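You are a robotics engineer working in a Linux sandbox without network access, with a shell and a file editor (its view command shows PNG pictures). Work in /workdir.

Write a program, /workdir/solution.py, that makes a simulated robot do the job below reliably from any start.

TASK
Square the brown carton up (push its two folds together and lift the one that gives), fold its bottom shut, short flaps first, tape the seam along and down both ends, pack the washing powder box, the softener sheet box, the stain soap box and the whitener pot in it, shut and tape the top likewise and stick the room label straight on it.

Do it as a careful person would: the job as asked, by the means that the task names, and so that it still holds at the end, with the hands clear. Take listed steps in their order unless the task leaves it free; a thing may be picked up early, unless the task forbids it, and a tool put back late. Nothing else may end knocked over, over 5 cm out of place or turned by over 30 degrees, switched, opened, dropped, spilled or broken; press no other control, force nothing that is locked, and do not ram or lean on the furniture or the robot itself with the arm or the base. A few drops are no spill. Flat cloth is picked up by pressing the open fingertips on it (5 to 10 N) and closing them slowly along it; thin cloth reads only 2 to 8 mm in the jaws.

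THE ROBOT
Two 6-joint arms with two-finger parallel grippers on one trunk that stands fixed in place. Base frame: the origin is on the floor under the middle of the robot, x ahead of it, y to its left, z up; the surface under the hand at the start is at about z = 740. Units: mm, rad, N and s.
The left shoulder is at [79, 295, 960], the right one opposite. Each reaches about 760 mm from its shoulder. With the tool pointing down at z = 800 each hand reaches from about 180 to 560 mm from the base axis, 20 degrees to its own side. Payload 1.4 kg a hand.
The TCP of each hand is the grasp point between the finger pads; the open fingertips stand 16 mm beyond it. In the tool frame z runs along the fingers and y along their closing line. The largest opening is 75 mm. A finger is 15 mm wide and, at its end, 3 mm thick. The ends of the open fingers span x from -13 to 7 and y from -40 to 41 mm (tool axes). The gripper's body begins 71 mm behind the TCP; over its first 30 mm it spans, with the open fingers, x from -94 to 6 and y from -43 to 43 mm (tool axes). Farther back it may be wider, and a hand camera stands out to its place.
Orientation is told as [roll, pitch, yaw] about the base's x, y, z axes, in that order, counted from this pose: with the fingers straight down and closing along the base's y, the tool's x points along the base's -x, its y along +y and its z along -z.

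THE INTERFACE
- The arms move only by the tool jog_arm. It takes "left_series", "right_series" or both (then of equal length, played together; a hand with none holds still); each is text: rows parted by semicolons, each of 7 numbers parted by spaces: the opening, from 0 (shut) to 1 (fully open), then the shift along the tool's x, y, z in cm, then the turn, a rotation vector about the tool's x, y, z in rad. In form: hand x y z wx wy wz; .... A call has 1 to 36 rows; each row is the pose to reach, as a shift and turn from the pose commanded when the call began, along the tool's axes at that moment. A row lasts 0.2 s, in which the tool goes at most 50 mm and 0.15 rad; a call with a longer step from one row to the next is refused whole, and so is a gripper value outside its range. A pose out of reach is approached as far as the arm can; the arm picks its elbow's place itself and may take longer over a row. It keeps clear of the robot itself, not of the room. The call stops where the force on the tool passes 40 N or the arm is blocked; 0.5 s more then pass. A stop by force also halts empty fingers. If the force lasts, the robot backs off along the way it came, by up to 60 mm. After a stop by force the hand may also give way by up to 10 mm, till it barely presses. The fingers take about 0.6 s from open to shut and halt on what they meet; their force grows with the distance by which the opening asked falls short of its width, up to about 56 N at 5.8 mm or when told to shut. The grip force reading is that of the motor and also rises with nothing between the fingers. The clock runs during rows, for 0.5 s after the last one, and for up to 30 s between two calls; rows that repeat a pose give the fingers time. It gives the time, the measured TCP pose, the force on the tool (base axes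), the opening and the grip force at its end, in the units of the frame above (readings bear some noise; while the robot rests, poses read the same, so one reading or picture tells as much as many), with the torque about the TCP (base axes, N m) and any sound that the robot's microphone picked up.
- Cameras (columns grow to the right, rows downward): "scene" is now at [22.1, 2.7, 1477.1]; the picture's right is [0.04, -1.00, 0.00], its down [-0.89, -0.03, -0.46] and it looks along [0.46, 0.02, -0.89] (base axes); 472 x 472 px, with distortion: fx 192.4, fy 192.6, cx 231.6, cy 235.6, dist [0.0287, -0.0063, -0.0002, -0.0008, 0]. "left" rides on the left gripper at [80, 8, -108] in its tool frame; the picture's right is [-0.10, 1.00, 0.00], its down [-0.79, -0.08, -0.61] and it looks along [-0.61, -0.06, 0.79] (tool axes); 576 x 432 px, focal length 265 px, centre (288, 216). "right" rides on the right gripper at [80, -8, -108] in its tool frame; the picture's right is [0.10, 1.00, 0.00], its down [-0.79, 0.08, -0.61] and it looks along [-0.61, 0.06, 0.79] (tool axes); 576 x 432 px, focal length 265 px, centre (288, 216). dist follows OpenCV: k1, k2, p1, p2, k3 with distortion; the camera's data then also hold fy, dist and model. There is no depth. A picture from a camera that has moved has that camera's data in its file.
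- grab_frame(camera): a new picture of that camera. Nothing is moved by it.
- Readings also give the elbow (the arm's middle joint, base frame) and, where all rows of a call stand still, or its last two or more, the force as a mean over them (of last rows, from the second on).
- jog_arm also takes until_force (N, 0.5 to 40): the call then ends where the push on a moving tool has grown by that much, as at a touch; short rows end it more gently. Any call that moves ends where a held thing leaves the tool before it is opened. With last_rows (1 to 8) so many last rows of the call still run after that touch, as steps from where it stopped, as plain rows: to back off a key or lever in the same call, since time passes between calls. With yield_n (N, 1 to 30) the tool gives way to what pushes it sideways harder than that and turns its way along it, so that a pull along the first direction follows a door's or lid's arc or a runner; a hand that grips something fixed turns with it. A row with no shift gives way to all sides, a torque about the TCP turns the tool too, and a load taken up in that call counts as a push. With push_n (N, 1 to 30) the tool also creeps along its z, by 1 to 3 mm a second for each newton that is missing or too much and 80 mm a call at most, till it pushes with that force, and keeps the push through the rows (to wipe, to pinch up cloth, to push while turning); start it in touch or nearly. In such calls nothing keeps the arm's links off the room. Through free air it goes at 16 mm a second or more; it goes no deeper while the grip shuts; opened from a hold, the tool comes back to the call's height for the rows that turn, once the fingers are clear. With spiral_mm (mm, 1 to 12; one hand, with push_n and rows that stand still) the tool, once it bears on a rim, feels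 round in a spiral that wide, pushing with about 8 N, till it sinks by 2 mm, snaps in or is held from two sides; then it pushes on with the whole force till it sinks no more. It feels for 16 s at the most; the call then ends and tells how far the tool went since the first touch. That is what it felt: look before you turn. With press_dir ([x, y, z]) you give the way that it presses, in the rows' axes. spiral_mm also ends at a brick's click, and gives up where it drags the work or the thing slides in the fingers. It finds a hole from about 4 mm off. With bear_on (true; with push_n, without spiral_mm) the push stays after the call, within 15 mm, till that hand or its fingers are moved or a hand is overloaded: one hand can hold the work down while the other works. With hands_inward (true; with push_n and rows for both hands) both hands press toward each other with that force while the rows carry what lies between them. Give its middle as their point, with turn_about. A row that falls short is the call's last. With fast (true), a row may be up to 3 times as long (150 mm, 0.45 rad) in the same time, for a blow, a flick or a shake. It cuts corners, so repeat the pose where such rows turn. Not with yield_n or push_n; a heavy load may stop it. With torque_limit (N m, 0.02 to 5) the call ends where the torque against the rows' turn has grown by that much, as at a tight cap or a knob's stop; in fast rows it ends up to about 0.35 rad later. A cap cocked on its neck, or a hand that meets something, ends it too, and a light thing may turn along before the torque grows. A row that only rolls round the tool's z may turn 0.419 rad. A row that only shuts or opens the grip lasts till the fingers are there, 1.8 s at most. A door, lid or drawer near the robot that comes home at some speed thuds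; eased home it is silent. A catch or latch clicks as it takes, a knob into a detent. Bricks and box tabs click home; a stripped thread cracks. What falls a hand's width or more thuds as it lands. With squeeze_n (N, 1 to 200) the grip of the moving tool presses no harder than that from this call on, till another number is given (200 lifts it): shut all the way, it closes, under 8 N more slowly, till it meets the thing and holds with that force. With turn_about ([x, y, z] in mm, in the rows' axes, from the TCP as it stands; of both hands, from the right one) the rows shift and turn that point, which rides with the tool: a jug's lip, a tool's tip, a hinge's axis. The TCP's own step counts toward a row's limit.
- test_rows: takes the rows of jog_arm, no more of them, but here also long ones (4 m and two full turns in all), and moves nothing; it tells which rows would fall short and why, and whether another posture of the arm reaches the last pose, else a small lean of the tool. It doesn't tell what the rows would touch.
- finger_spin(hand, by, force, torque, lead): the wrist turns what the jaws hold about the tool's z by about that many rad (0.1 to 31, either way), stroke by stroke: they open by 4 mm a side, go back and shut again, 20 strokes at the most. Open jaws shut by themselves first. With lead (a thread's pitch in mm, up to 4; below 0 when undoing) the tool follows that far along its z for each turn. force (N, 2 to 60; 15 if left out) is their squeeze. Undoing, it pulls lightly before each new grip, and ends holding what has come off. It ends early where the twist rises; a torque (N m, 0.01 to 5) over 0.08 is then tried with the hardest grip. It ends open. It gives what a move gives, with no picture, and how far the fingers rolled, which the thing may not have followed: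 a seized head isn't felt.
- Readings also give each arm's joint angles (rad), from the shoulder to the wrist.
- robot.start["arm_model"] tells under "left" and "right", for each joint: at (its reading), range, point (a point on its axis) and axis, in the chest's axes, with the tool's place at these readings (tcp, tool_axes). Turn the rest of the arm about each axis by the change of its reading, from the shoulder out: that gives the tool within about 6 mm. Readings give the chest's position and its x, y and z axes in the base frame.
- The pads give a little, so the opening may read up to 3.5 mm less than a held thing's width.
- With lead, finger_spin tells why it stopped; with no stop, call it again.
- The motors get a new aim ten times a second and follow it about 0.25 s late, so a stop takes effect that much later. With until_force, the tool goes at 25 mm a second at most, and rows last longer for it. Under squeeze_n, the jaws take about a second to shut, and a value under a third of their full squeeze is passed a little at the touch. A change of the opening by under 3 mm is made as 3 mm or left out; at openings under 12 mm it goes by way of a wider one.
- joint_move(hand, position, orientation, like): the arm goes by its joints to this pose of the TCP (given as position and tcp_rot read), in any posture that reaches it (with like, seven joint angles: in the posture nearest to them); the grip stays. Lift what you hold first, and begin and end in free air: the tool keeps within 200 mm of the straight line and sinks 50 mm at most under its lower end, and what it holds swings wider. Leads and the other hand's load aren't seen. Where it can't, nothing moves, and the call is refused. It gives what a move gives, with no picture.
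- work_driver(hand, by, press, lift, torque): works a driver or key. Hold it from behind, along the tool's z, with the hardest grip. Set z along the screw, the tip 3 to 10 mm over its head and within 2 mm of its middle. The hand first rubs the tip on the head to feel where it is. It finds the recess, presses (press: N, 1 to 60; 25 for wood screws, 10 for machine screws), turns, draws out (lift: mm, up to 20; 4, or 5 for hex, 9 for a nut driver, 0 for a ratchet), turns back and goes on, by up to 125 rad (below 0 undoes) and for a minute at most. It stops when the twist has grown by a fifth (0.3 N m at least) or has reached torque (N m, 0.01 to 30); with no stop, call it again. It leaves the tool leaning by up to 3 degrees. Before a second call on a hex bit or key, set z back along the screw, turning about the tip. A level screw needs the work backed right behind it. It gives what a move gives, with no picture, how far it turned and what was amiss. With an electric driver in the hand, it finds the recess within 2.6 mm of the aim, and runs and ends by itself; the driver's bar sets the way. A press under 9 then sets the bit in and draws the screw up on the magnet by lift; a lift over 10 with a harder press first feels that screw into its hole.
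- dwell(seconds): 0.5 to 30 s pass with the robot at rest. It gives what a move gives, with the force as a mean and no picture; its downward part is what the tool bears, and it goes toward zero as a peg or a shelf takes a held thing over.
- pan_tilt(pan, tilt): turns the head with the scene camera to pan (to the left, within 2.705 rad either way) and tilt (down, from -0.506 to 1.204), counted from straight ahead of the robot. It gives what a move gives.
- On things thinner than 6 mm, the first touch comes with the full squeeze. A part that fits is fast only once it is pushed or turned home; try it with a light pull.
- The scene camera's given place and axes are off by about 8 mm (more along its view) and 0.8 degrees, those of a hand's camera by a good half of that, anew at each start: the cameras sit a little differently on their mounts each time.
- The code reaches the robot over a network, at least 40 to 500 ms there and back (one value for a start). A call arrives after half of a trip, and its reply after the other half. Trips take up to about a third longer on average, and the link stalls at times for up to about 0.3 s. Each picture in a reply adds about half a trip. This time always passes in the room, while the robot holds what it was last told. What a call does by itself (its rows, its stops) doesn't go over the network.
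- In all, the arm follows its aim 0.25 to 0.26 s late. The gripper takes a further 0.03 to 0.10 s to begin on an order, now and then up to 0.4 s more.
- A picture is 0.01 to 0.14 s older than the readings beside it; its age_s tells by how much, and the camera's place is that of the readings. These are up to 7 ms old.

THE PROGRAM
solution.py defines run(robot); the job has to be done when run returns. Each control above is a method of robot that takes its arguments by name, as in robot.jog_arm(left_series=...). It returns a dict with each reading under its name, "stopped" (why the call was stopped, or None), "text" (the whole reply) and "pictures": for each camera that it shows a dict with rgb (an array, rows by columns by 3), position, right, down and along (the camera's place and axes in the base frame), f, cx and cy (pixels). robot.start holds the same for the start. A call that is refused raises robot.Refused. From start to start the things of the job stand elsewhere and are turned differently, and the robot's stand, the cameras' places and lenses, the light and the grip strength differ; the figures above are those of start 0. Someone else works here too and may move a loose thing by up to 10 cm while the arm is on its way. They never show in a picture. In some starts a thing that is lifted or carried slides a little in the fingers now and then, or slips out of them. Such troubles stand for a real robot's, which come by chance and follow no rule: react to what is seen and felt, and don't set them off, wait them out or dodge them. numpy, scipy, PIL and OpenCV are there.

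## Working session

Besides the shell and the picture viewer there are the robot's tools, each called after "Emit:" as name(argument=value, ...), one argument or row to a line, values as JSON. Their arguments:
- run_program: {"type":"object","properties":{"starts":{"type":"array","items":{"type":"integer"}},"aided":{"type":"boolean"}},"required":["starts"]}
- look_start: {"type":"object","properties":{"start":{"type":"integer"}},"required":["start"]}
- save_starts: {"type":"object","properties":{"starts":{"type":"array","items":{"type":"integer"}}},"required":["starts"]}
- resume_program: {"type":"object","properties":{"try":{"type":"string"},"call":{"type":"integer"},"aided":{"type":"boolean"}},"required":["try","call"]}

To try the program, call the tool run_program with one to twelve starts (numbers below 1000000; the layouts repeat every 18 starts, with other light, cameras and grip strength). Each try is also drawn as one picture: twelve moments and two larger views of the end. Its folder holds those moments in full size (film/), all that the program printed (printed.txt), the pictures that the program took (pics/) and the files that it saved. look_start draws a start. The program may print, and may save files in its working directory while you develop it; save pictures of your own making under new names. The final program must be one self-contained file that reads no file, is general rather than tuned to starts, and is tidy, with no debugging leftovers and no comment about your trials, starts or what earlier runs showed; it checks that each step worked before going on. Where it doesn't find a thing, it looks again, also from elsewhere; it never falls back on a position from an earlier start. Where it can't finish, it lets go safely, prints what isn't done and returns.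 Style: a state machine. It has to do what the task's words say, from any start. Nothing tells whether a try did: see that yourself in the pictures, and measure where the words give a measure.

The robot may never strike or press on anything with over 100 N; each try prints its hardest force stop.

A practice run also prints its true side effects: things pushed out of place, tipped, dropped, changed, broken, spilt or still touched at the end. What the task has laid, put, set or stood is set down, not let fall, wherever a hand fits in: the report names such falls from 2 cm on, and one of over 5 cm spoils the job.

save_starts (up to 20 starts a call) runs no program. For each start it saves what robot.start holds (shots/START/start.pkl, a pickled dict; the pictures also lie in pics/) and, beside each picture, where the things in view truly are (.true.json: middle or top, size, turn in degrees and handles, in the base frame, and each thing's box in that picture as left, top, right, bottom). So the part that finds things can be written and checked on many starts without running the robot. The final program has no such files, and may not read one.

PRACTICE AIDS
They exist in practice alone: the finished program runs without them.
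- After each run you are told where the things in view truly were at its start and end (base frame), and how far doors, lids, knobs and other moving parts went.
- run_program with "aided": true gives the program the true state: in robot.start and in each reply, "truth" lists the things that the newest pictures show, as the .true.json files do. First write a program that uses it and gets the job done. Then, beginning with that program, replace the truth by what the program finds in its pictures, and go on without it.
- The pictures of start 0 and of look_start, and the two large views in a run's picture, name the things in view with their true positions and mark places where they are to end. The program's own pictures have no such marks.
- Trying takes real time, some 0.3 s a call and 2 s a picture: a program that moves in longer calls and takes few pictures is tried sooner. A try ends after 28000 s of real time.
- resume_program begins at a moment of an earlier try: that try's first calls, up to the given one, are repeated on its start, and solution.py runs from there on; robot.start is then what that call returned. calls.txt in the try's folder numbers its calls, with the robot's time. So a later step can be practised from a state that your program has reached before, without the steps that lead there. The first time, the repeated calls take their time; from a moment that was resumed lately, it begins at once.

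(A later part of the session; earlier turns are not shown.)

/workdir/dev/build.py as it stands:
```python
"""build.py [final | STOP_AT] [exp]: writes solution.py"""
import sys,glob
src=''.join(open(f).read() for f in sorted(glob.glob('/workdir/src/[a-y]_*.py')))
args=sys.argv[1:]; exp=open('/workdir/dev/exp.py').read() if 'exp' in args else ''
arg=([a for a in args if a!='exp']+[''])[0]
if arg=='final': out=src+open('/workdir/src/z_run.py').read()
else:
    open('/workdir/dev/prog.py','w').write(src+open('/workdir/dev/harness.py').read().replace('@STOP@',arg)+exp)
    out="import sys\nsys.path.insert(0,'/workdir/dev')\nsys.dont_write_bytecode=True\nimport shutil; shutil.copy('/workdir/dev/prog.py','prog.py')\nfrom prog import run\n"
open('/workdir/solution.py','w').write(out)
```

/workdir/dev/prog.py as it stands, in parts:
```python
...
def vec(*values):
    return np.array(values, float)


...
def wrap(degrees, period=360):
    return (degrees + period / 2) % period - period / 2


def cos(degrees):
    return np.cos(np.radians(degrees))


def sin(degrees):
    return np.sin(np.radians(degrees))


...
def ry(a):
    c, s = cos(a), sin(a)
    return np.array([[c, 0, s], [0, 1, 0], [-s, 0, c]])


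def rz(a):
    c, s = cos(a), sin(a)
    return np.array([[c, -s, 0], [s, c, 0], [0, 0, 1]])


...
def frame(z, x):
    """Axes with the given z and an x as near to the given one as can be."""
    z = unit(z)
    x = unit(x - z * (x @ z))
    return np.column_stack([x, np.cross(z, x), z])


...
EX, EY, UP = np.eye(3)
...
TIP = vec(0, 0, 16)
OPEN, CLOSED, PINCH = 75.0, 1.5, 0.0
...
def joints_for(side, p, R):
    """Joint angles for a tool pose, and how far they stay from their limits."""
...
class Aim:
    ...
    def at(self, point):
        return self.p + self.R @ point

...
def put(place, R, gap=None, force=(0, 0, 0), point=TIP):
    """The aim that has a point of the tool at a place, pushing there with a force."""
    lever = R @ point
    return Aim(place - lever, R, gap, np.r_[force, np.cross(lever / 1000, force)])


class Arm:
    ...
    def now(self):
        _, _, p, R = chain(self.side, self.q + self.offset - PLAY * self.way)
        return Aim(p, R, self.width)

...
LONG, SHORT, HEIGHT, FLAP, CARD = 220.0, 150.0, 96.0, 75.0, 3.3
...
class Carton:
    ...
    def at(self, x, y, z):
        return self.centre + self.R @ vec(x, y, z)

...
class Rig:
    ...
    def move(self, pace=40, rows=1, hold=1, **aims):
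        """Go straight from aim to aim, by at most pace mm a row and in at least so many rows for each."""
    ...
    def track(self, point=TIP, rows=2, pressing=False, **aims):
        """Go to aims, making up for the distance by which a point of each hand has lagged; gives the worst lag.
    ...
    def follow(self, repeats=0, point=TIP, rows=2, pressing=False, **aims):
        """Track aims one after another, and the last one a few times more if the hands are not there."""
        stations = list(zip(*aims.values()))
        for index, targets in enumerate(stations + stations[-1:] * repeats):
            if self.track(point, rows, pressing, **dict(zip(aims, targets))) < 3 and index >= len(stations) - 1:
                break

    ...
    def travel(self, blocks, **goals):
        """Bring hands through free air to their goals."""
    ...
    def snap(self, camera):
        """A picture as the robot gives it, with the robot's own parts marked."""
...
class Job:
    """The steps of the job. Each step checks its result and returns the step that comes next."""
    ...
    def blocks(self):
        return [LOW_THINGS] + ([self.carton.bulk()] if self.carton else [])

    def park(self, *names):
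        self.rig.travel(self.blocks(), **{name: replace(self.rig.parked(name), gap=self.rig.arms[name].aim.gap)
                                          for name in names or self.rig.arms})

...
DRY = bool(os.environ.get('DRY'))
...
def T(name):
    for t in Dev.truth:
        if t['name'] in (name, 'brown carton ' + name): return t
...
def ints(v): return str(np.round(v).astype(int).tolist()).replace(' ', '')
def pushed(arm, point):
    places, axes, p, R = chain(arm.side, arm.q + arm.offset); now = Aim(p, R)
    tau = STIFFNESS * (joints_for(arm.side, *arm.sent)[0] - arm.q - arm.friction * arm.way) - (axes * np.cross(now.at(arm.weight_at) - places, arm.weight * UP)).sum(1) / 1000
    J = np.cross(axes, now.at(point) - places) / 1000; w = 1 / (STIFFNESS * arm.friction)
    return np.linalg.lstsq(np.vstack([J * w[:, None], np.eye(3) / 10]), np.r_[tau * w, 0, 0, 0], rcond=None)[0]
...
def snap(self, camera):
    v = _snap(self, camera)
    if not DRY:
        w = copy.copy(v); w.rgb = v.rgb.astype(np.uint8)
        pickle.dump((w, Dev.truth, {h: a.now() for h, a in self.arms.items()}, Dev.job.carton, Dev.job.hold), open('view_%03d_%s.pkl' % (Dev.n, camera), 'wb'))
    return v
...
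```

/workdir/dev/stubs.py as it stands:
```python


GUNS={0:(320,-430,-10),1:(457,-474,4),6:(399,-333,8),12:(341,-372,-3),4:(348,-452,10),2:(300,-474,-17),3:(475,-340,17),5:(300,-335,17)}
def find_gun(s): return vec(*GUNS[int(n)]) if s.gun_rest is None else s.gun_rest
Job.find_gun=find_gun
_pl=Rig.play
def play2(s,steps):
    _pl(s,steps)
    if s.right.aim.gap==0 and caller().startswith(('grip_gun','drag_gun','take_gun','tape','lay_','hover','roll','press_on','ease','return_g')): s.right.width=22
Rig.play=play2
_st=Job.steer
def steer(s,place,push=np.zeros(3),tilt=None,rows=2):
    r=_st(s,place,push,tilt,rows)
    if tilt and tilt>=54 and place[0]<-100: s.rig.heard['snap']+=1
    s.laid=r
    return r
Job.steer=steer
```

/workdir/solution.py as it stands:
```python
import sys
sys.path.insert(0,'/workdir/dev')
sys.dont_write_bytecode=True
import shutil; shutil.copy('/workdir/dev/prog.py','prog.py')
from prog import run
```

```bash
cd /workdir && cat > dev/exp.py <<'EOF'

def tip_over(self):
    rig=self.rig; self.park('right')
    def true():
        f=T('brown carton')
        if DRY or not f: return vec(400,-55,864),0,90
        R=rz(f['yaw']+180); return vec(*f['centre'])-76.6*R[:,1], wrap(f['yaw']+180), f['tilt']
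    def clamp(centre,yaw,out,force,gap,dip,back,roll):
        aims={}
        for name,arm in rig.arms.items():
            side=rz(yaw)@EY*arm.side
            R=rz(yaw)@ry(-back)@frame(vec(0,-arm.side*cos(dip),-sin(dip)),UP)@rz(roll*arm.side)
            aims[name]=put(centre+side*(SHORT/2+6+out),R,gap,-force*side)
        return aims
    first=True
    for force,*k in ((4,CLOSED,20,62,0),(4,CLOSED,12,62,0),(4,CLOSED,28,62,0),(4,CLOSED,20,20,0),(4,CLOSED,12,20,0),(4,CLOSED,20,62,45),(4,CLOSED,20,62,90),(4,CLOSED,35,62,90),(4,CLOSED,20,62,-45),(4,CLOSED,20,62,-90),(4,CLOSED,20,62,-135),(4,CLOSED,20,62,-180),(4,CLOSED,33,62,-180)):
        if not DRY: rig.snap('scene')
        c,yaw,_=true()
        m=[joints_for(rig.arms[n].side,a.p,a.R)[1] for n,a in clamp(c,yaw,0,0,*k).items()]
        if min(m)<.03: print('skip',k,np.round(m,2).tolist()); continue
        if first: rig.travel(self.blocks(),**clamp(c+70*UP,yaw,60,0,*k)); first=False
        rig.move(hold=0,**clamp(c,yaw,30,0,*k))
        rig.follow(1,**{n:[a] for n,a in clamp(c,yaw,10,0,*k).items()})
        for z,f in ((0,force),(12,force),(28,force)): rig.track(rows=3,pressing=True,**clamp(c+z*UP,yaw,0,f,*k))
        d,y,t=true(); print('EXP',force,k,'rose %.0f tilt %d gap %.0f'%(d[2]-c[2],t,(self.left.now().at(TIP)-self.right.now().at(TIP))@rz(yaw)[:,1]),ints(pushed(self.left,TIP)),ints(pushed(self.right,TIP)),ints(c),yaw)
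        if d[2]-c[2]>15: c,yaw=vec(400,-45,864),0; rig.track(rows=4,pressing=True,**clamp(c+28*UP,yaw,0,force,*k))
        for z in (10,-3): rig.track(rows=3,pressing=True,**clamp(c+z*UP,yaw,0,force,*k))
        rig.move(rows=4,hold=0,**clamp(c,yaw,30,0,*k))
Job.tip_over=tip_over
EOF
python dev/build.py exp && FROM=tip_over python dev/dry2.py 4 2>&1 | cut -c1-150 | sort | uniq -c | sort -rn | grep -v EXP | head -20
```

```text
      1 skip [1.5, 20, 62, -90] [-0.81, -1.04]
      1 skip [1.5, 20, 62, -45] [-0.54, -0.2]
      1 skip [1.5, 20, 62, -135] [-0.07, -0.28]
      1 skip [1.5, 20, 20, 0] [-0.04, 0.3]
      1 skip [1.5, 12, 20, 0] [-0.19, 0.16]
      1 get_ready@0 calibrate@5 place_flat@39 open_carton@48 stand_up@74 square_up@81 fold_short_flaps@91 fold_long_flaps@124 take_gun@137 tape_far_end@155 ta
      1     plan take_uppe:1169 ['right'] spare -2
```

```bash
cd /workdir && cat dev/exp.py && wc -l src/*.py && cat src/f_turn.py
```

```text
def tip_over(self):
    rig=self.rig; self.park('right')
    def true():
        f=T('brown carton')
        if DRY or not f: return vec(400,-55,864),0,90
        R=rz(f['yaw']+180); return vec(*f['centre'])-76.6*R[:,1], wrap(f['yaw']+180), f['tilt']
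    def clamp(centre,yaw,out,force,gap,dip,back,roll):
        aims={}
        for name,arm in rig.arms.items():
            side=rz(yaw)@EY*arm.side
            R=rz(yaw)@ry(-back)@frame(vec(0,-arm.side*cos(dip),-sin(dip)),UP)@rz(roll*arm.side)
            aims[name]=put(centre+side*(SHORT/2+6+out),R,gap,-force*side)
        return aims
    first=True
    for force,*k in ((4,CLOSED,20,62,0),(4,CLOSED,12,62,0),(4,CLOSED,28,62,0),(4,CLOSED,20,20,0),(4,CLOSED,12,20,0),(4,CLOSED,20,62,45),(4,CLOSED,20,62,90),(4,CLOSED,35,62,90),(4,CLOSED,20,62,-45),(4,CLOSED,20,62,-90),(4,CLOSED,20,62,-135),(4,CLOSED,20,62,-180),(4,CLOSED,33,62,-180)):
        if not DRY: rig.snap('scene')
        c,yaw,_=true()
        m=[joints_for(rig.arms[n].side,a.p,a.R)[1] for n,a in clamp(c,yaw,0,0,*k).items()]
        if min(m)<.03: print('skip',k,np.round(m,2).tolist()); continue
        if first: rig.travel(self.blocks(),**clamp(c+70*UP,yaw,60,0,*k)); first=False
        rig.move(hold=0,**clamp(c,yaw,30,0,*k))
        rig.follow(1,**{n:[a] for n,a in clamp(c,yaw,10,0,*k).items()})
        for z,f in ((0,force),(12,force),(28,force)): rig.track(rows=3,pressing=True,**clamp(c+z*UP,yaw,0,f,*k))
        d,y,t=true(); print('EXP',force,k,'rose %.0f tilt %d gap %.0f'%(d[2]-c[2],t,(self.left.now().at(TIP)-self.right.now().at(TIP))@rz(yaw)[:,1]),ints(pushed(self.left,TIP)),ints(pushed(self.right,TIP)),ints(c),yaw)
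        if d[2]-c[2]>15: c,yaw=vec(400,-45,864),0; rig.track(rows=4,pressing=True,**clamp(c+28*UP,yaw,0,force,*k))
        for z in (10,-3): rig.track(rows=3,pressing=True,**clamp(c+z*UP,yaw,0,force,*k))
        rig.move(rows=4,hold=0,**clamp(c,yaw,30,0,*k))
Job.tip_over=tip_over
  301 src/a_core.py
  338 src/b_see.py
  217 src/c_rig.py
  447 src/d_job.py
  250 src/e_tape.py
   68 src/f_turn.py
    6 src/z_run.py
 1627 total

    # ------------------------------------------------------------ turning the carton over

    def look_at_carton(self):
        self.carton, fit = self.see_carton([self.rig.snap('scene')], self.carton, (20, 20, 10, 0.01),
                                           grid((-30, 0, 30), (-30, 0, 30), (-12, 0, 12), [0]))
        if not fit.good(0.4):
            raise Trouble('the carton is not as it should be')

    def clamp(self, centre, yaw, pitch, out=0, force=0):
        """Both hands on the middles of the long walls; the open left hand keeps the carton from turning."""
        aims = {}
        for name, arm in self.rig.arms.items():
            side = rz(yaw) @ EY * arm.side
            R = rz(yaw) @ ry(pitch - 62) @ frame(vec(0, -arm.side * cos(42), -sin(42)), UP)
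            aims[name] = put(centre + side * (SHORT / 2 + 6 + out), R, OPEN if arm.side > 0 else CLOSED, -force * side)
        return aims

    def tip_over(self):
        """Take the carton between both hands and stand it on its far end, with its open top towards the robot."""
        rig = self.rig
        self.park('right')
        self.look_at_carton()
        centre, yaw = self.carton.centre, self.carton.yaw
        goal = vec(*self.spot[:2], TABLE + LONG / 2 + CARD)
        high = vec(*goal[:2], STANDING + 60)
        rig.travel(self.blocks(), **self.clamp(centre + 70 * UP, yaw, 15, 60))
        rig.move(hold=0, **self.clamp(centre, yaw, 0, 25))
        rig.follow(1, **{name: [aim] for name, aim in self.clamp(centre, yaw, 0, 10).items()})
        for station, rows in (((centre, yaw, 0, 0, 2), 3), ((centre, yaw, 0, 0, CLAMP_FORCE), 3),
                              (((centre + high) / 2, yaw / 2, 0, 0, CLAMP_FORCE), 3),
                              *(((high, 0, pitch, 0, CLAMP_FORCE), 3) for pitch in range(0, 91, 15)),
                              ((goal + 25 * UP, 0, 90, 0, CLAMP_FORCE), 4), ((goal - 6 * UP, 0, 90, 0, CLAMP_FORCE), 4)):
            rig.track(rows=rows, pressing=True, **self.clamp(*station))
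        rig.move(rows=4, hold=0, **self.clamp(goal, 0, 90, 2))
        rig.move(rows=3, hold=0, **self.clamp(goal + 10 * UP, 0, 90, 40))
        rig.move(hold=0, **self.clamp(goal + 80 * UP, 0, 60, 80))
        self.carton = Carton(goal, ry(-90), lower=(90, 90, 90, 90))
        self.stand_back()
        self.look_at_carton()
        return self.turn_upright

    def turn_upright(self):
        """Take the carton by its upper flap and set it down on its taped bottom."""
        rig, tube = self.rig, self.carton
        self.take_upper_flap(tube)
        upright = replace(tube, centre=vec(*self.spot[:2], TABLE + LID), R=LEVEL)
        self.swing_up(tube, replace(upright, centre=upright.centre + 35 * UP))
        rig.move(pace=15, right=self.flap_pinch(upright, PINCH))
        self.carton = upright
        self.look_at_carton()
        return self.bend_near_flap_out

    def bend_near_flap_out(self):
        """Bend the near flap outward, so that the hand's camera has room over the carton."""
        rig = self.rig
        rig.travel(self.blocks(), left=self.over_flap(NEAR, 35, 105, CLOSED, -8))
        rig.move(left=self.over_flap(NEAR, 30, 56, CLOSED, -8), hold=0)
        way = [self.over_flap(NEAR, inward, up, CLOSED, -8, 6, -force) for inward, up, force in
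               ((8, 56, 0), (-10, 55, 2), (-26, 49, 3), (-39, 39, 4), (-49, 24, 4), (-54, 6, 4), (-54, -12, 4))]
        rig.follow(left=way, right=self.resisting(self.right, way), repeats=1)
        rig.wait(3)
        rig.move(pace=25, left=[self.over_flap(NEAR, -45, 35, CLOSED, -8), self.over_flap(NEAR, -20, 105, CLOSED, -8)])
        self.carton = replace(self.carton, upper=(-55, 0, 0, 0))
        self.let_go_of_flap()
        self.stand_back()
        self.look_at_carton()
        return None
```

```bash
cd /workdir && cat src/a_core.py src/c_rig.py
```

```text
"""Square, fold, tape, pack, shut, tape and label a carton with two arms.

Lengths are in mm, forces in N, joint angles in rad and all other angles in degrees.
"""
import copy
import itertools
from collections import Counter
from dataclasses import dataclass, field, replace

import cv2
import numpy as np
from scipy.ndimage import gaussian_filter1d, map_coordinates


class Trouble(Exception):
    """A step did not do what it should."""


# ---------------------------------------------------------------- geometry

def vec(*values):
    return np.array(values, float)


def unit(v):
    return np.asarray(v, float) / np.linalg.norm(v)


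def norm(v):
    return float(np.linalg.norm(v))


def ramp(value, start, end):
    """0 up to start, 1 from end on, linear between."""
    return min(1.0, max(0.0, (value - start) / (end - start)))


def wrap(degrees, period=360):
    return (degrees + period / 2) % period - period / 2


def cos(degrees):
    return np.cos(np.radians(degrees))


def sin(degrees):
    return np.sin(np.radians(degrees))


def heading(v):
    return float(np.degrees(np.arctan2(v[1], v[0])))


def rx(a):
    c, s = cos(a), sin(a)
    return np.array([[1, 0, 0], [0, c, -s], [0, s, c]])


def ry(a):
    c, s = cos(a), sin(a)
    return np.array([[c, 0, s], [0, 1, 0], [-s, 0, c]])


def rz(a):
    c, s = cos(a), sin(a)
    return np.array([[c, -s, 0], [s, c, 0], [0, 0, 1]])


def from_rotvec(w):
    return cv2.Rodrigues(np.asarray(w, float))[0]


def to_rotvec(R):
    return cv2.Rodrigues(np.ascontiguousarray(R))[0].ravel()


def frame(z, x):
    """Axes with the given z and an x as near to the given one as can be."""
    z = unit(z)
    x = unit(x - z * (x @ z))
    return np.column_stack([x, np.cross(z, x), z])


def grid(*axes):
    return np.array(list(itertools.product(*axes)), float)


EX, EY, UP = np.eye(3)
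LEVEL = np.eye(3)
DOWN = np.diag([-1.0, 1.0, -1.0])
TABLE = 740.0


def tool(roll=0, pitch=0, yaw=0):
    return rz(yaw) @ ry(pitch) @ rx(roll) @ DOWN


def pointing(azimuth, dip, roll=0):
    """Tool axes with the fingers towards azimuth and dip below level; roll 0 has the camera below."""
    return rz(azimuth) @ ry(dip - 90) @ DOWN @ rz(roll)


# ---------------------------------------------------------------- arms

JOINT_LOW = vec(-2.58, -1.535, 0.035, -1.535, 0.035, -2.059)
JOINT_HIGH = vec(3.019, 2.059, 3.054, 1.535, 3.106, 2.059)
STIFFNESS = vec(80, 80, 80, 11, 11, 11)
FRICTION = vec(7, 17, 18, 18, 17, 19) / 1000
PLAY = vec(3, 1, 0, 0, 2, 2.7) / 1000
UPPER_ARM, FOREARM, FOREARM_RISE, WRIST_DROP = 264, 245, 60, 74
WRIST_TO_TCP = vec(44, 0, 166.3)
TIP = vec(0, 0, 16)
OPEN, CLOSED, PINCH = 75.0, 1.5, 0.0


def finger(gap, side=1):
    """The end of one finger's pad in the tool frame."""
    return vec(0, side * gap / 2, 16)


def chain(side, q):
    """The joints' places and axes, the TCP and the tool's axes at joint angles q."""
    a = np.degrees(q)
    swing = rz(-side * a[0])
    base = vec(60, 300 * side, 960)
    shoulder = base + 20 * swing[:, 0]
    elbow = shoulder + swing @ ry(a[1]) @ vec(0, 0, UPPER_ARM)
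    fore = elbow + swing @ ry(a[1] + a[2] - 90) @ vec(FOREARM, 0, FOREARM_RISE)
    link = swing @ ry(a[1] + a[2] + a[3] - 180)
    wrist = fore - WRIST_DROP * link[:, 2]
    hand = link @ rx(side * (a[4] - 90))
    R = hand @ rz(side * a[5]) @ DOWN
    places = np.array([base, shoulder, elbow, fore, wrist, wrist])
    axes = np.array([-side * UP, swing[:, 1], swing[:, 1], swing[:, 1], side * link[:, 0], side * hand[:, 2]])
    return places, axes, wrist + R @ WRIST_TO_TCP, R


def joints_for(side, p, R):
    """Joint angles for a tool pose, and how far they stay from their limits."""
    wrist = p - R @ WRIST_TO_TCP - vec(60, 300 * side, 960)
    swing = heading(wrist)
    local = rz(-swing) @ R
    tilt = np.arcsin(np.clip(local[1, 2], -1, 1))
    pitch = np.arctan2(-local[0, 2], -local[2, 2])
    rest = (ry(np.degrees(pitch)) @ rx(np.degrees(tilt))).T @ local @ DOWN
    out = np.hypot(wrist[0], wrist[1]) - 20 + WRIST_DROP * np.sin(pitch)
    up = wrist[2] + WRIST_DROP * np.cos(pitch)
    span, lower = np.hypot(out, up), np.hypot(FOREARM, FOREARM_RISE)
    bend = np.arccos(np.clip((span ** 2 - UPPER_ARM ** 2 - lower ** 2) / (2 * UPPER_ARM * lower), -1, 1))
    shoulder = np.arctan2(out, up) - np.arctan2(lower * np.sin(bend), UPPER_ARM + lower * np.cos(bend))
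    elbow = bend - np.arctan2(FOREARM, FOREARM_RISE)
    q = vec(-side * np.radians(swing), shoulder, elbow + np.pi / 2, pitch - shoulder - elbow + np.pi / 2,
            side * tilt + np.pi / 2, side * np.arctan2(rest[1, 0], rest[0, 0]))
    return q, min((q - JOINT_LOW).min(), (JOINT_HIGH - q).min(), (UPPER_ARM + lower - span) / 60)


@dataclass
class Aim:
    """A pose of the TCP, an opening (None keeps it) and the force and torque that the hand exerts."""
    p: np.ndarray
    R: np.ndarray
    gap: float = None
    load: np.ndarray = field(default_factory=lambda: np.zeros(6))

    def at(self, point):
        return self.p + self.R @ point

    def shifted(self, by, **changes):
        return replace(self, p=self.p + by, **changes)

    def slack(self, **changes):
        return replace(self, load=np.zeros(6), **changes)

    def carry(self, local):
        """A pose that is given in this one's frame."""
        return Aim(self.at(local.p), self.R @ local.R, local.gap)

    def inverse(self):
        return Aim(-self.p @ self.R, self.R.T)

    def towards(self, other, t):
        R = self.R @ from_rotvec(to_rotvec(self.R.T @ other.R) * t)
        return Aim(self.p + (other.p - self.p) * t, R, other.gap, self.load + (other.load - self.load) * t)


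def put(place, R, gap=None, force=(0, 0, 0), point=TIP):
    """The aim that has a point of the tool at a place, pushing there with a force."""
    lever = R @ point
    return Aim(place - lever, R, gap, np.r_[force, np.cross(lever / 1000, force)])


class Arm:
    """One arm: its calibration, and the commands that make its soft joints go where they should."""

    def __init__(self, name, side, reading):
        self.name, self.side = name, side
        self.offset, self.mount = np.zeros(6), np.zeros(6)
        self.friction = FRICTION.copy()
        self.way = np.zeros(6)
        self.extra = np.zeros(3)
        self.carry()
        self.read(reading)
        self.start_afresh(self.width)

    def carry(self, points=np.zeros((0, 3)), weight=0.0, weight_at=np.zeros(3), work_point=None):
        """Note what the hand holds, in the tool's frame."""
        self.carried, self.weight, self.weight_at, self.work_point = points, weight, weight_at, work_point

    def read(self, reading):
        self.q = np.delete(reading[self.name + '_joint angles'], 2)
        self.told = vec(*reading[self.name + '_position']), vec(*reading[self.name + '_tcp_rot'])
        self.width = reading[self.name + '_grip_width']
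        self.force = vec(*reading[self.name + '_wrist_force'])

    def start_afresh(self, gap):
        """Take the pose that is read as the one that is commanded."""
        self.sent = self.told[0], tool(*np.degrees(self.told[1]))
        self.aim = replace(self.now(), gap=gap)
        self.turned_at = self.q + self.offset

    def now(self):
        _, _, p, R = chain(self.side, self.q + self.offset - PLAY * self.way)
        return Aim(p, R, self.width)

    def command(self, aim):
        """The pose to ask for so that the hand truly gets to the aim, against load and friction."""
        q = joints_for(self.side, aim.p, aim.R)[0]
        places, axes, _, _ = chain(self.side, q)
        moments = (np.cross(aim.p - places, aim.load[:3]) / 1000 + aim.load[3:]
                   + np.cross(aim.at(self.weight_at) - places, self.weight * UP) / 1000)
        q = q + (axes * moments).sum(1) / STIFFNESS
        gone = q - self.turned_at
        moved = (gone * self.way > 0) | (np.abs(gone) > 0.003)
        self.way = np.where(moved, np.sign(gone), self.way)
        self.turned_at = np.where(moved, q, self.turned_at)
        q = q - self.offset + (0.9 * self.friction + PLAY) * self.way
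        return chain(self.side, np.clip(q, JOINT_LOW + 0.005, JOINT_HIGH - 0.005))[2:]

    def camera(self):
        return vec(80, 8 * self.side, -108)

    def hand_parts(self, aim):
        """Convex sets of points that enclose the fingers, the body, the wrist and the camera."""
        half = (self.width if aim.gap is None else aim.gap) / 2
        parts = [FINGER * (1, s, 1) + (0, s * half, 0) for s in (1, -1)]
        parts += [BODY, WRIST, CAMERA_BOX + self.camera()]
        if len(self.carried):
            parts.append(self.carried)
        return [aim.p + part @ aim.R.T for part in parts]

    def link_balls(self, aim):
        q = joints_for(self.side, aim.p, aim.R)[0]
        places = chain(self.side, q)[0]
        return np.vstack([np.column_stack([np.linspace(places[i], places[i + 1], 7), np.full(7, radius)])
                          for i, radius in ((1, 42), (2, 36), (3, 36))])

    def balls(self, aim):
        """The arm as balls: x, y, z and radius. The part at the shoulder is left out."""
        hand = np.vstack(self.hand_parts(aim))
        return np.vstack([self.link_balls(aim)[3:], np.column_stack([hand, np.zeros(len(hand))])])

    def room(self, aim, blocks):
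        """How freely the arm holds an aim: the least of its clearances and joint margins, in mm."""
        balls = self.balls(aim)
        gaps = [(block.distance(balls[:, :3]) - balls[:, 3]).min() for block in blocks]
        return min([150 * joints_for(self.side, aim.p, aim.R)[1]] + gaps)


FINGER = np.array([(x, y, z) for z in (16, 5, -12, -30, -55, -71) for k in [min(1, (16 - z) / 71)]
                   for x in (7, -3 - 27 * k, -13 - 52 * k) for y in (0, 3 + 22 * k)])
BODY = grid((-94, -44, 6), (-43, 0, 43), (-101, -86, -71))
WRIST = np.array([(-44 + 33 * cos(a), 33 * sin(a), z) for a in range(0, 360, 45) for z in (-120, -145, -170, -195)])
CAMERA_BOX = np.vstack([grid((-15, 15), (-15, 15), (-28, 0)) @ ry(-38).T, [(-25, 0, -10), (-50, 0, -17)]])


@dataclass
class Block:
    """A box that the arms keep away from."""
    centre: np.ndarray
    R: np.ndarray
    half: np.ndarray

    @staticmethod
    def between(low, high):
        low, high = vec(*low), vec(*high)
        return Block((low + high) / 2, LEVEL, (high - low) / 2)

    def distance(self, points):
        d = np.abs((points - self.centre) @ self.R) - self.half
        return np.linalg.norm(np.maximum(d, 0), axis=1) + np.minimum(d.max(1), 0)


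PLATFORM = Block.between((-300, -430, 600), (152, 430, 892))
MAST = Block.between((-85, -35, 890), (5, 35, 1600))
TABLE_TOP = Block.between((0, -900, 600), (1200, 900, TABLE))
LOW_THINGS = Block.between((0, -900, 600), (1200, 900, TABLE + 75))


def ball_gap(a, b):
    return (np.linalg.norm(a[:, None, :3] - b[None, :, :3], axis=2) - a[:, None, 3] - b[None, :, 3]).min()


# ---------------------------------------------------------------- the robot

ROW_SHIFT, ROW_TURN, ROWS_PER_CALL = 48.0, 0.145, 36
HEAD_TILT = 1.1
ARM_MARGIN = 35


class Rig:
    """Moves both arms in true coordinates and takes pictures with the true camera poses."""

    def __init__(self, robot):
        self.robot = robot
        self.left, self.right = Arm('left', 1, robot.start), Arm('right', -1, robot.start)
        self.arms = {'left': self.left, 'right': self.right}
        self.scene_error = np.zeros(6)
        self.whites = {}
        self.fixed = [PLATFORM, MAST]
        self.heard = Counter()
        self.unsure = set()

    def call(self, control, **arguments):
        try:
            reply = getattr(self.robot, control)(**arguments)
        except self.robot.Refused as refusal:
            raise Trouble(f'{control} was refused: {refusal}')
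        if 'left_position' in reply:
            for arm in self.arms.values():
                arm.read(reply)
        for line in reply['text'].split('\n'):
            if line.startswith('heard'):
                self.heard.update(line.replace(',', ' ').split()[1:])
        return reply

    def wait(self, seconds):
        self.call('dwell', seconds=seconds)

    def move(self, pace=40, rows=1, hold=1, **aims):
        """Go straight from aim to aim, by at most pace mm a row and in at least so many rows for each."""
        aims = {name: way if isinstance(way, list) else [way] for name, way in aims.items()}
        last = {name: self.arms[name].aim for name in aims}
        for name in aims:
            self.arms[name].extra = np.zeros(3)
        steps = []
        for targets in zip(*aims.values()):
            targets = {name: replace(aim, gap=last[name].gap) if aim.gap is None else aim
                       for name, aim in zip(aims, targets)}
            count = max([rows] + [int(np.ceil(max(norm(aim.p - last[name].p) / pace,
                                                  norm(to_rotvec(last[name].R.T @ aim.R)) / 0.12)))
                                  for name, aim in targets.items()])
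            steps += [{name: last[name].towards(aim, (k + 1) / count) for name, aim in targets.items()}
                      for k in range(count)]
            last = targets
        self.play(steps + steps[-1:] * hold)

    def play(self, steps):
        """Send steps, each a dict of aims, as rows."""
        for step in steps:
            for name, aim in step.items():
                if joints_for(self.arms[name].side, aim.p, aim.R)[1] < -0.12:
                    raise Trouble(f'the {name} hand cannot reach {np.round(aim.p)}')
        for _ in range(8):
            steps = self.send(steps)
            if not steps:
                return
        raise Trouble('the arms keep stopping')

    def send(self, steps):
        """Play steps and give back those that are left after a harmless stop."""
        arms = [self.arms[name] for name in steps[0]]
        rows, last = [], [Aim(*arm.sent) for arm in arms]
        for index, step in enumerate(steps):
            poses = [Aim(*arm.command(step[arm.name]), step[arm.name].gap) for arm in arms]
            count = int(max(max(norm(b.p - a.p) / ROW_SHIFT, norm(to_rotvec(a.R.T @ b.R)) / ROW_TURN)
                            for a, b in zip(last, poses))) + 1
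            rows += [(index, [a.towards(b, (k + 1) / count) for a, b in zip(last, poses)]) for k in range(count)]
            last = poses
        for first in range(0, len(rows), ROWS_PER_CALL):
            part = rows[first:first + ROWS_PER_CALL]
            series = {}
            for i, arm in enumerate(arms):
                p, R = arm.sent
                series[arm.name + '_series'] = '; '.join(
                    ' '.join(f'{value:.5f}' for value in (min(1, poses[i].gap / OPEN), *((poses[i].p - p) @ R / 10),
                                                          *to_rotvec(R.T @ poses[i].R))) for _, poses in part)
            reply = self.call('jog_arm', **series)
            for arm, pose in zip(arms, part[-1][1]):
                arm.sent, arm.aim = (pose.p, pose.R), steps[part[-1][0]][arm.name]
            if 'out of reach' in reply['text']:
                self.unsure.update(arm.name for arm in arms)
            if reply['stopped']:
                for arm in arms:
                    arm.start_afresh(arm.aim.gap)
                    self.unsure.add(arm.name)
                if 'left the tool' not in reply['text']:
                    raise Trouble(f'the arm was stopped: {reply["stopped"]}')
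                row = int(reply['text'].split('stopped in row ')[1].split()[0].strip(':;,'))
                return steps[part[min(row, len(part)) - 1][0]:]
        return []

    def track(self, point=TIP, rows=2, pressing=False, **aims):
        """Go to aims, making up for the distance by which a point of each hand has lagged; gives the worst lag.

        A hand that is pressing lags along its force for a good reason.
        """
        extras = {name: self.arms[name].extra for name in aims}
        self.move(rows=rows, hold=0, **{name: aim.shifted(extras[name]) for name, aim in aims.items()})
        worst = 0
        for name, aim in aims.items():
            arm, force = self.arms[name], aim.load[:3]
            spot = point if arm.work_point is None else arm.work_point
            lag = aim.at(spot) - arm.now().at(spot)
            if pressing and force.any():
                lag -= unit(force) * (lag @ unit(force))
            arm.extra = np.clip(extras[name] + 0.6 * lag, -30, 30)
            worst = max(worst, norm(lag))
        return worst

    def follow(self, repeats=0, point=TIP, rows=2, pressing=False, **aims):
        """Track aims one after another, and the last one a few times more if the hands are not there."""
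        stations = list(zip(*aims.values()))
        for index, targets in enumerate(stations + stations[-1:] * repeats):
            if self.track(point, rows, pressing, **dict(zip(aims, targets))) < 3 and index >= len(stations) - 1:
                break

    def resync(self, arm):
        """Make sure which pose the robot takes as commanded."""
        self.call('joint_move', hand=arm.name, position=arm.told[0].tolist(), orientation=arm.told[1].tolist(),
                  like=np.insert(arm.q, 2, 0).tolist())
        self.unsure.discard(arm.name)

    def route(self, arm, stations, count):
        """Aims along straight lines in joint angles."""
        angles = np.array([joints_for(arm.side, aim.p, aim.R)[0] for aim in stations])
        way = np.r_[0, np.cumsum(np.abs(np.diff(angles, axis=0) * (2.5, 2.5, 2, 1, 1, 1)).max(1) + 1e-6)]
        count = count or max(2, int(way[-1] / 0.11) + 1)
        return [Aim(*chain(arm.side, vec(*(np.interp(s, way, column) for column in angles.T)))[2:], stations[-1].gap)
                for s in np.linspace(0, way[-1], count + 1)[1:]]

    def plan(self, goals, blocks):
        """Routes that keep clear of the blocks and of the other arm, and by how much they fall short of that."""
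        blocks = self.fixed + blocks
        starts = {name: arm.aim.slack() for name, arm in self.arms.items()}

        def rooms(step):
            poses = {**starts, **step}
            apart = ball_gap(*(self.arms[name].balls(poses[name]) for name in poses)) - ARM_MARGIN
            return [apart] + [self.arms[name].room(aim, blocks) for name, aim in step.items()]

        needed = np.minimum(25, np.minimum(rooms({name: starts[name] for name in goals}), rooms(goals)) - 4)
        best = None
        for rise, fall, aside in ((0, 0, 0), (70, 0, 0), (0, 70, 0), (70, 70, 0), (60, 60, 110), (140, 140, 0),
                                  (120, 120, 200), (0, 120, 200), (120, 0, 200)):
            stations = {}
            for name, goal in goals.items():
                out = EY * self.arms[name].side * aside
                stations[name] = [starts[name], starts[name].shifted(UP * rise + out * (rise > 0)),
                                  goal.shifted(UP * fall + out * (fall > 0)), goal]
            count = max(len(self.route(self.arms[name], way, 0)) for name, way in stations.items())
            routes = {name: self.route(self.arms[name], way, count) for name, way in stations.items()}
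            spare = min((rooms(dict(zip(routes, step))) - needed).min() for step in zip(*routes.values()))
            if best is None or spare > best[0]:
                best = spare, routes
            if spare >= 0:
                break
        return best

    def travel(self, blocks, **goals):
        """Bring hands through free air to their goals."""
        for name in self.unsure & set(goals):
            arm = self.arms[name]
            arm.start_afresh(arm.aim.gap)
            self.resync(arm)
        spare, routes = self.plan(goals, blocks)
        if spare < -12 and len(goals) > 1:
            for name in sorted(goals, key=lambda n: -self.plan({n: goals[n]}, blocks)[0]):
                self.travel(blocks, **{name: goals[name]})
        elif spare < -20:
            raise Trouble(f'no free way for the {list(goals)[0]} hand')
        else:
            self.move(pace=45, **routes)

    def snap(self, camera):
        """A picture as the robot gives it, with the robot's own parts marked."""
        view = View(self.call('grab_frame', camera=camera)['pictures'][camera])
        if camera == 'scene':
            seen = view.nudged(self.scene_error)
        else:
            arm = self.arms[camera]
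            _, _, p, R = chain(arm.side, arm.q)
            view.angles = arm.q - PLAY * arm.way
            view.mounted = (view.position - p) @ R, R.T @ view.axes
            seen = self.hand_view(arm, view, arm.offset, arm.mount)
        solids = [grid(np.linspace(-100, 150, 6), np.linspace(-425, 425, 30), (860, 890))]
        for arm in self.arms.values():
            now = arm.now()
            solids += arm.hand_parts(now)[:4 if arm.name == camera else 5]
            for link in arm.link_balls(now).reshape(3, 7, 4)[:0 if arm.name == camera else 3]:
                solids.append((link[:, None, :3] + link[:, None, 3:] * grid(*[(-0.8, 0.8)] * 3)).reshape(-1, 3))
        seen.hide(solids, 2 if camera == 'scene' else 6)
        seen.white = self.whites.get(camera, seen.white)
        return seen

    @staticmethod
    def hand_view(arm, view, offset, mount):
        _, _, p, R = chain(arm.side, view.angles + offset)
        return view.posed(p + R @ view.mounted[0], R @ view.mounted[1]).nudged(mount)

    @staticmethod
    def looking(arm, target, R, distance, angle=17):
        """The aim that shows a target to the hand's camera, clear of the fingers."""
        return put(target, R, OPEN, point=arm.camera() + distance * vec(-sin(angle), 0, cos(angle)))

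    def parked(self, name):
        side = self.arms[name].side
        return Aim(vec(230, 480 * side, 1000), tool(0, 0, 40 * side))
```

Emit:
resume_program(
  try="090_start4",
  call=238,
  aided=true,
)

```text
start 4: the program ran to its end; ended at 548 s after 92 calls; force stops 0; side effects: none; picture: runs/092_start4/film.png
truly, at the start (base frame, mm): brown carton middle [338.0, -48.0, 742.0], turned -110.0 degrees; washing powder box middle [328.0, 229.0, 760.0], turned 9.0 degrees; brown carton inside top [299.0, -34.0, 818.0], turned -110.0 degrees; softener sheet box middle [315.0, 313.0, 757.0], turned 9.0 degrees; stain soap box middle [259.0, 397.0, 757.0], turned 9.0 degrees; whitener pot middle [344.0, 410.0, 764.0], turned 9.0 degrees; room label middle [580.0, -457.0, 815.0], turned -79.0 degrees; brown carton left wall middle [350.0, -15.0, 748.0], turned to 2.0 degrees (shut 90.0, open 0.0); brown carton back wall middle [287.0, -189.0, 751.0], turned to 178.0 degrees (shut 90.0, open 0.0); brown carton front bottom flap middle [257.0, -19.0, 742.0], turned to 0.0 degrees (shut 90.0, open 0.0); brown carton left bottom flap middle [273.0, 13.0, 748.0], turned to 0.0 degrees (shut 90.0, open 0.0); brown carton front top flap middle [419.0, -78.0, 742.0], turned to 0.0 degrees (shut 90.0, open 0.0); brown carton left top flap middle [428.0, -43.0, 748.0], turned to 0.0 degrees (shut 90.0, open 0.0); brown carton back bottom flap middle [206.0, -160.0, 751.0], turned to 0.0 degrees (shut 90.0, open 0.0); brown carton back top flap middle [368.0, -219.0, 751.0], turned to 0.0 degrees (shut 90.0, open 0.0); goods tray middle [315.0, 316.0, 746.0], turned 9.0 degrees
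truly, at the end (base frame, mm): brown carton middle [403.0, 23.0, 864.0], turned 179.0 degrees; washing powder box middle [328.0, 229.0, 760.0], turned 9.0 degrees; brown carton inside top [402.0, -54.0, 906.0], turned 179.0 degrees; softener sheet box middle [315.0, 313.0, 757.0], turned 9.0 degrees; stain soap box middle [259.0, 397.0, 757.0], turned 9.0 degrees; whitener pot middle [344.0, 410.0, 764.0], turned 9.0 degrees; room label middle [580.0, -457.0, 815.0], turned -79.0 degrees; brown carton back wall middle [398.0, -130.0, 864.0], turned to 91.0 degrees (shut 90.0, open 0.0); brown carton back bottom flap middle [399.0, -92.0, 912.0], turned to 90.2 degrees (shut 90.0, open 0.0); brown carton front bottom flap middle [402.0, -15.0, 912.0], turned to 90.2 degrees (shut 90.0, open 0.0); brown carton front top flap middle [403.0, 23.0, 778.0], turned to 0.7 degrees (shut 90.0, open 0.0); brown carton back top flap middle [398.0, -130.0, 778.0], turned to 1.0 degrees (shut 90.0, open 0.0); brown carton right bottom flap middle [327.0, -53.0, 908.0], turned to 90.9 degrees (shut 90.0, open 0.0); brown carton right wall middle [289.0, -52.0, 864.0], turned to 89.0 degrees (shut 90.0, open 0.0); brown carton left wall middle [512.0, -55.0, 864.0], turned to 89.0 degrees (shut 90.0, open 0.0); brown carton right top flap middle [289.0, -52.0, 782.0], turned to 1.1 degrees (shut 90.0, open 0.0)
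truly, parts that move: brown carton left wall turns from 90 (shut) to 0 (open) degrees: 2 at the start, 2 to 89 on the way, 89 at the end; brown carton back wall turns from 90 (shut) to 0 (open) degrees: 178 at the start, 91 to 178 on the way, 91 at the end; brown carton front bottom flap turns from 90 (shut) to 0 (open) degrees: 0 at the start, 0 to 90.3 on the way, 90.2 at the end; brown carton left bottom flap turns from 90 (shut) to 0 (open) degrees: 0 at the start, 0 to 90 on the way, 90 at the end; brown carton front top flap turns from 90 (shut) to 0 (open) degrees: 0 at the start, 0 to 1 on the way, 0.7 at the end; brown carton left top flap turns from 90 (shut) to 0 (open) degrees: 0 at the start, 0 to 0 on the way, 0 at the end; brown carton back bottom flap turns from 90 (shut) to 0 (open) degrees: 0 at the start, 0 to 90.4 on the way, 90.2 at the end; brown carton back top flap turns from 90 (shut) to 0 (open) degrees: 0 at the start, 0 to 1 on the way, 1 at the end
resume 090_start4/ck_238_tip_over.sig 0.0
EXP 4 [1.5, 20, 62, 0] rose 22 tilt 89 gap 167 [-1,-5,1] [1,5,1] [398,-56,864] -3.0
EXP 4 [1.5, 12, 62, 0] rose 23 tilt 89 gap 165 [0,-4,0] [1,6,1] [403,-52,864] 0.0
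EXP 4 [1.5, 28, 62, 0] rose 23 tilt 90 gap 168 [0,-6,0] [0,6,0] [402,-52,864] 1.0
skip [1.5, 20, 20, 0] [-0.05, 0.3]
skip [1.5, 12, 20, 0] [-0.21, 0.16]
EXP 4 [1.5, 20, 62, 45] rose 24 tilt 90 gap 167 [0,-5,1] [1,6,1] [401,-52,864] 1.0
EXP 4 [1.5, 20, 62, 90] rose 24 tilt 90 gap 165 [0,-5,0] [0,5,1] [402,-51,864] 0.0
EXP 4 [1.5, 35, 62, 90] rose 25 tilt 90 gap 165 [0,-5,0] [1,5,-1] [402,-52,864] 1.0
skip [1.5, 20, 62, -45] [-0.54, -0.19]
skip [1.5, 20, 62, -90] [-0.81, -1.03]
skip [1.5, 20, 62, -135] [-0.09, -0.29]
EXP 4 [1.5, 20, 62, -180] rose 23 tilt 88 gap 167 [0,-6,0] [2,6,-2] [400,-52,864] 1.0
EXP 4 [1.5, 33, 62, -180] rose 22 tilt 89 gap 169 [1,-6,0] [3,7,-1] [405,-52,864] 2.0
tip_over@238 end@330 clock 548 real 181 mid(400,-53,864) y179 t90 bBf=90 fBf=90 lw=89 rBf=90
```

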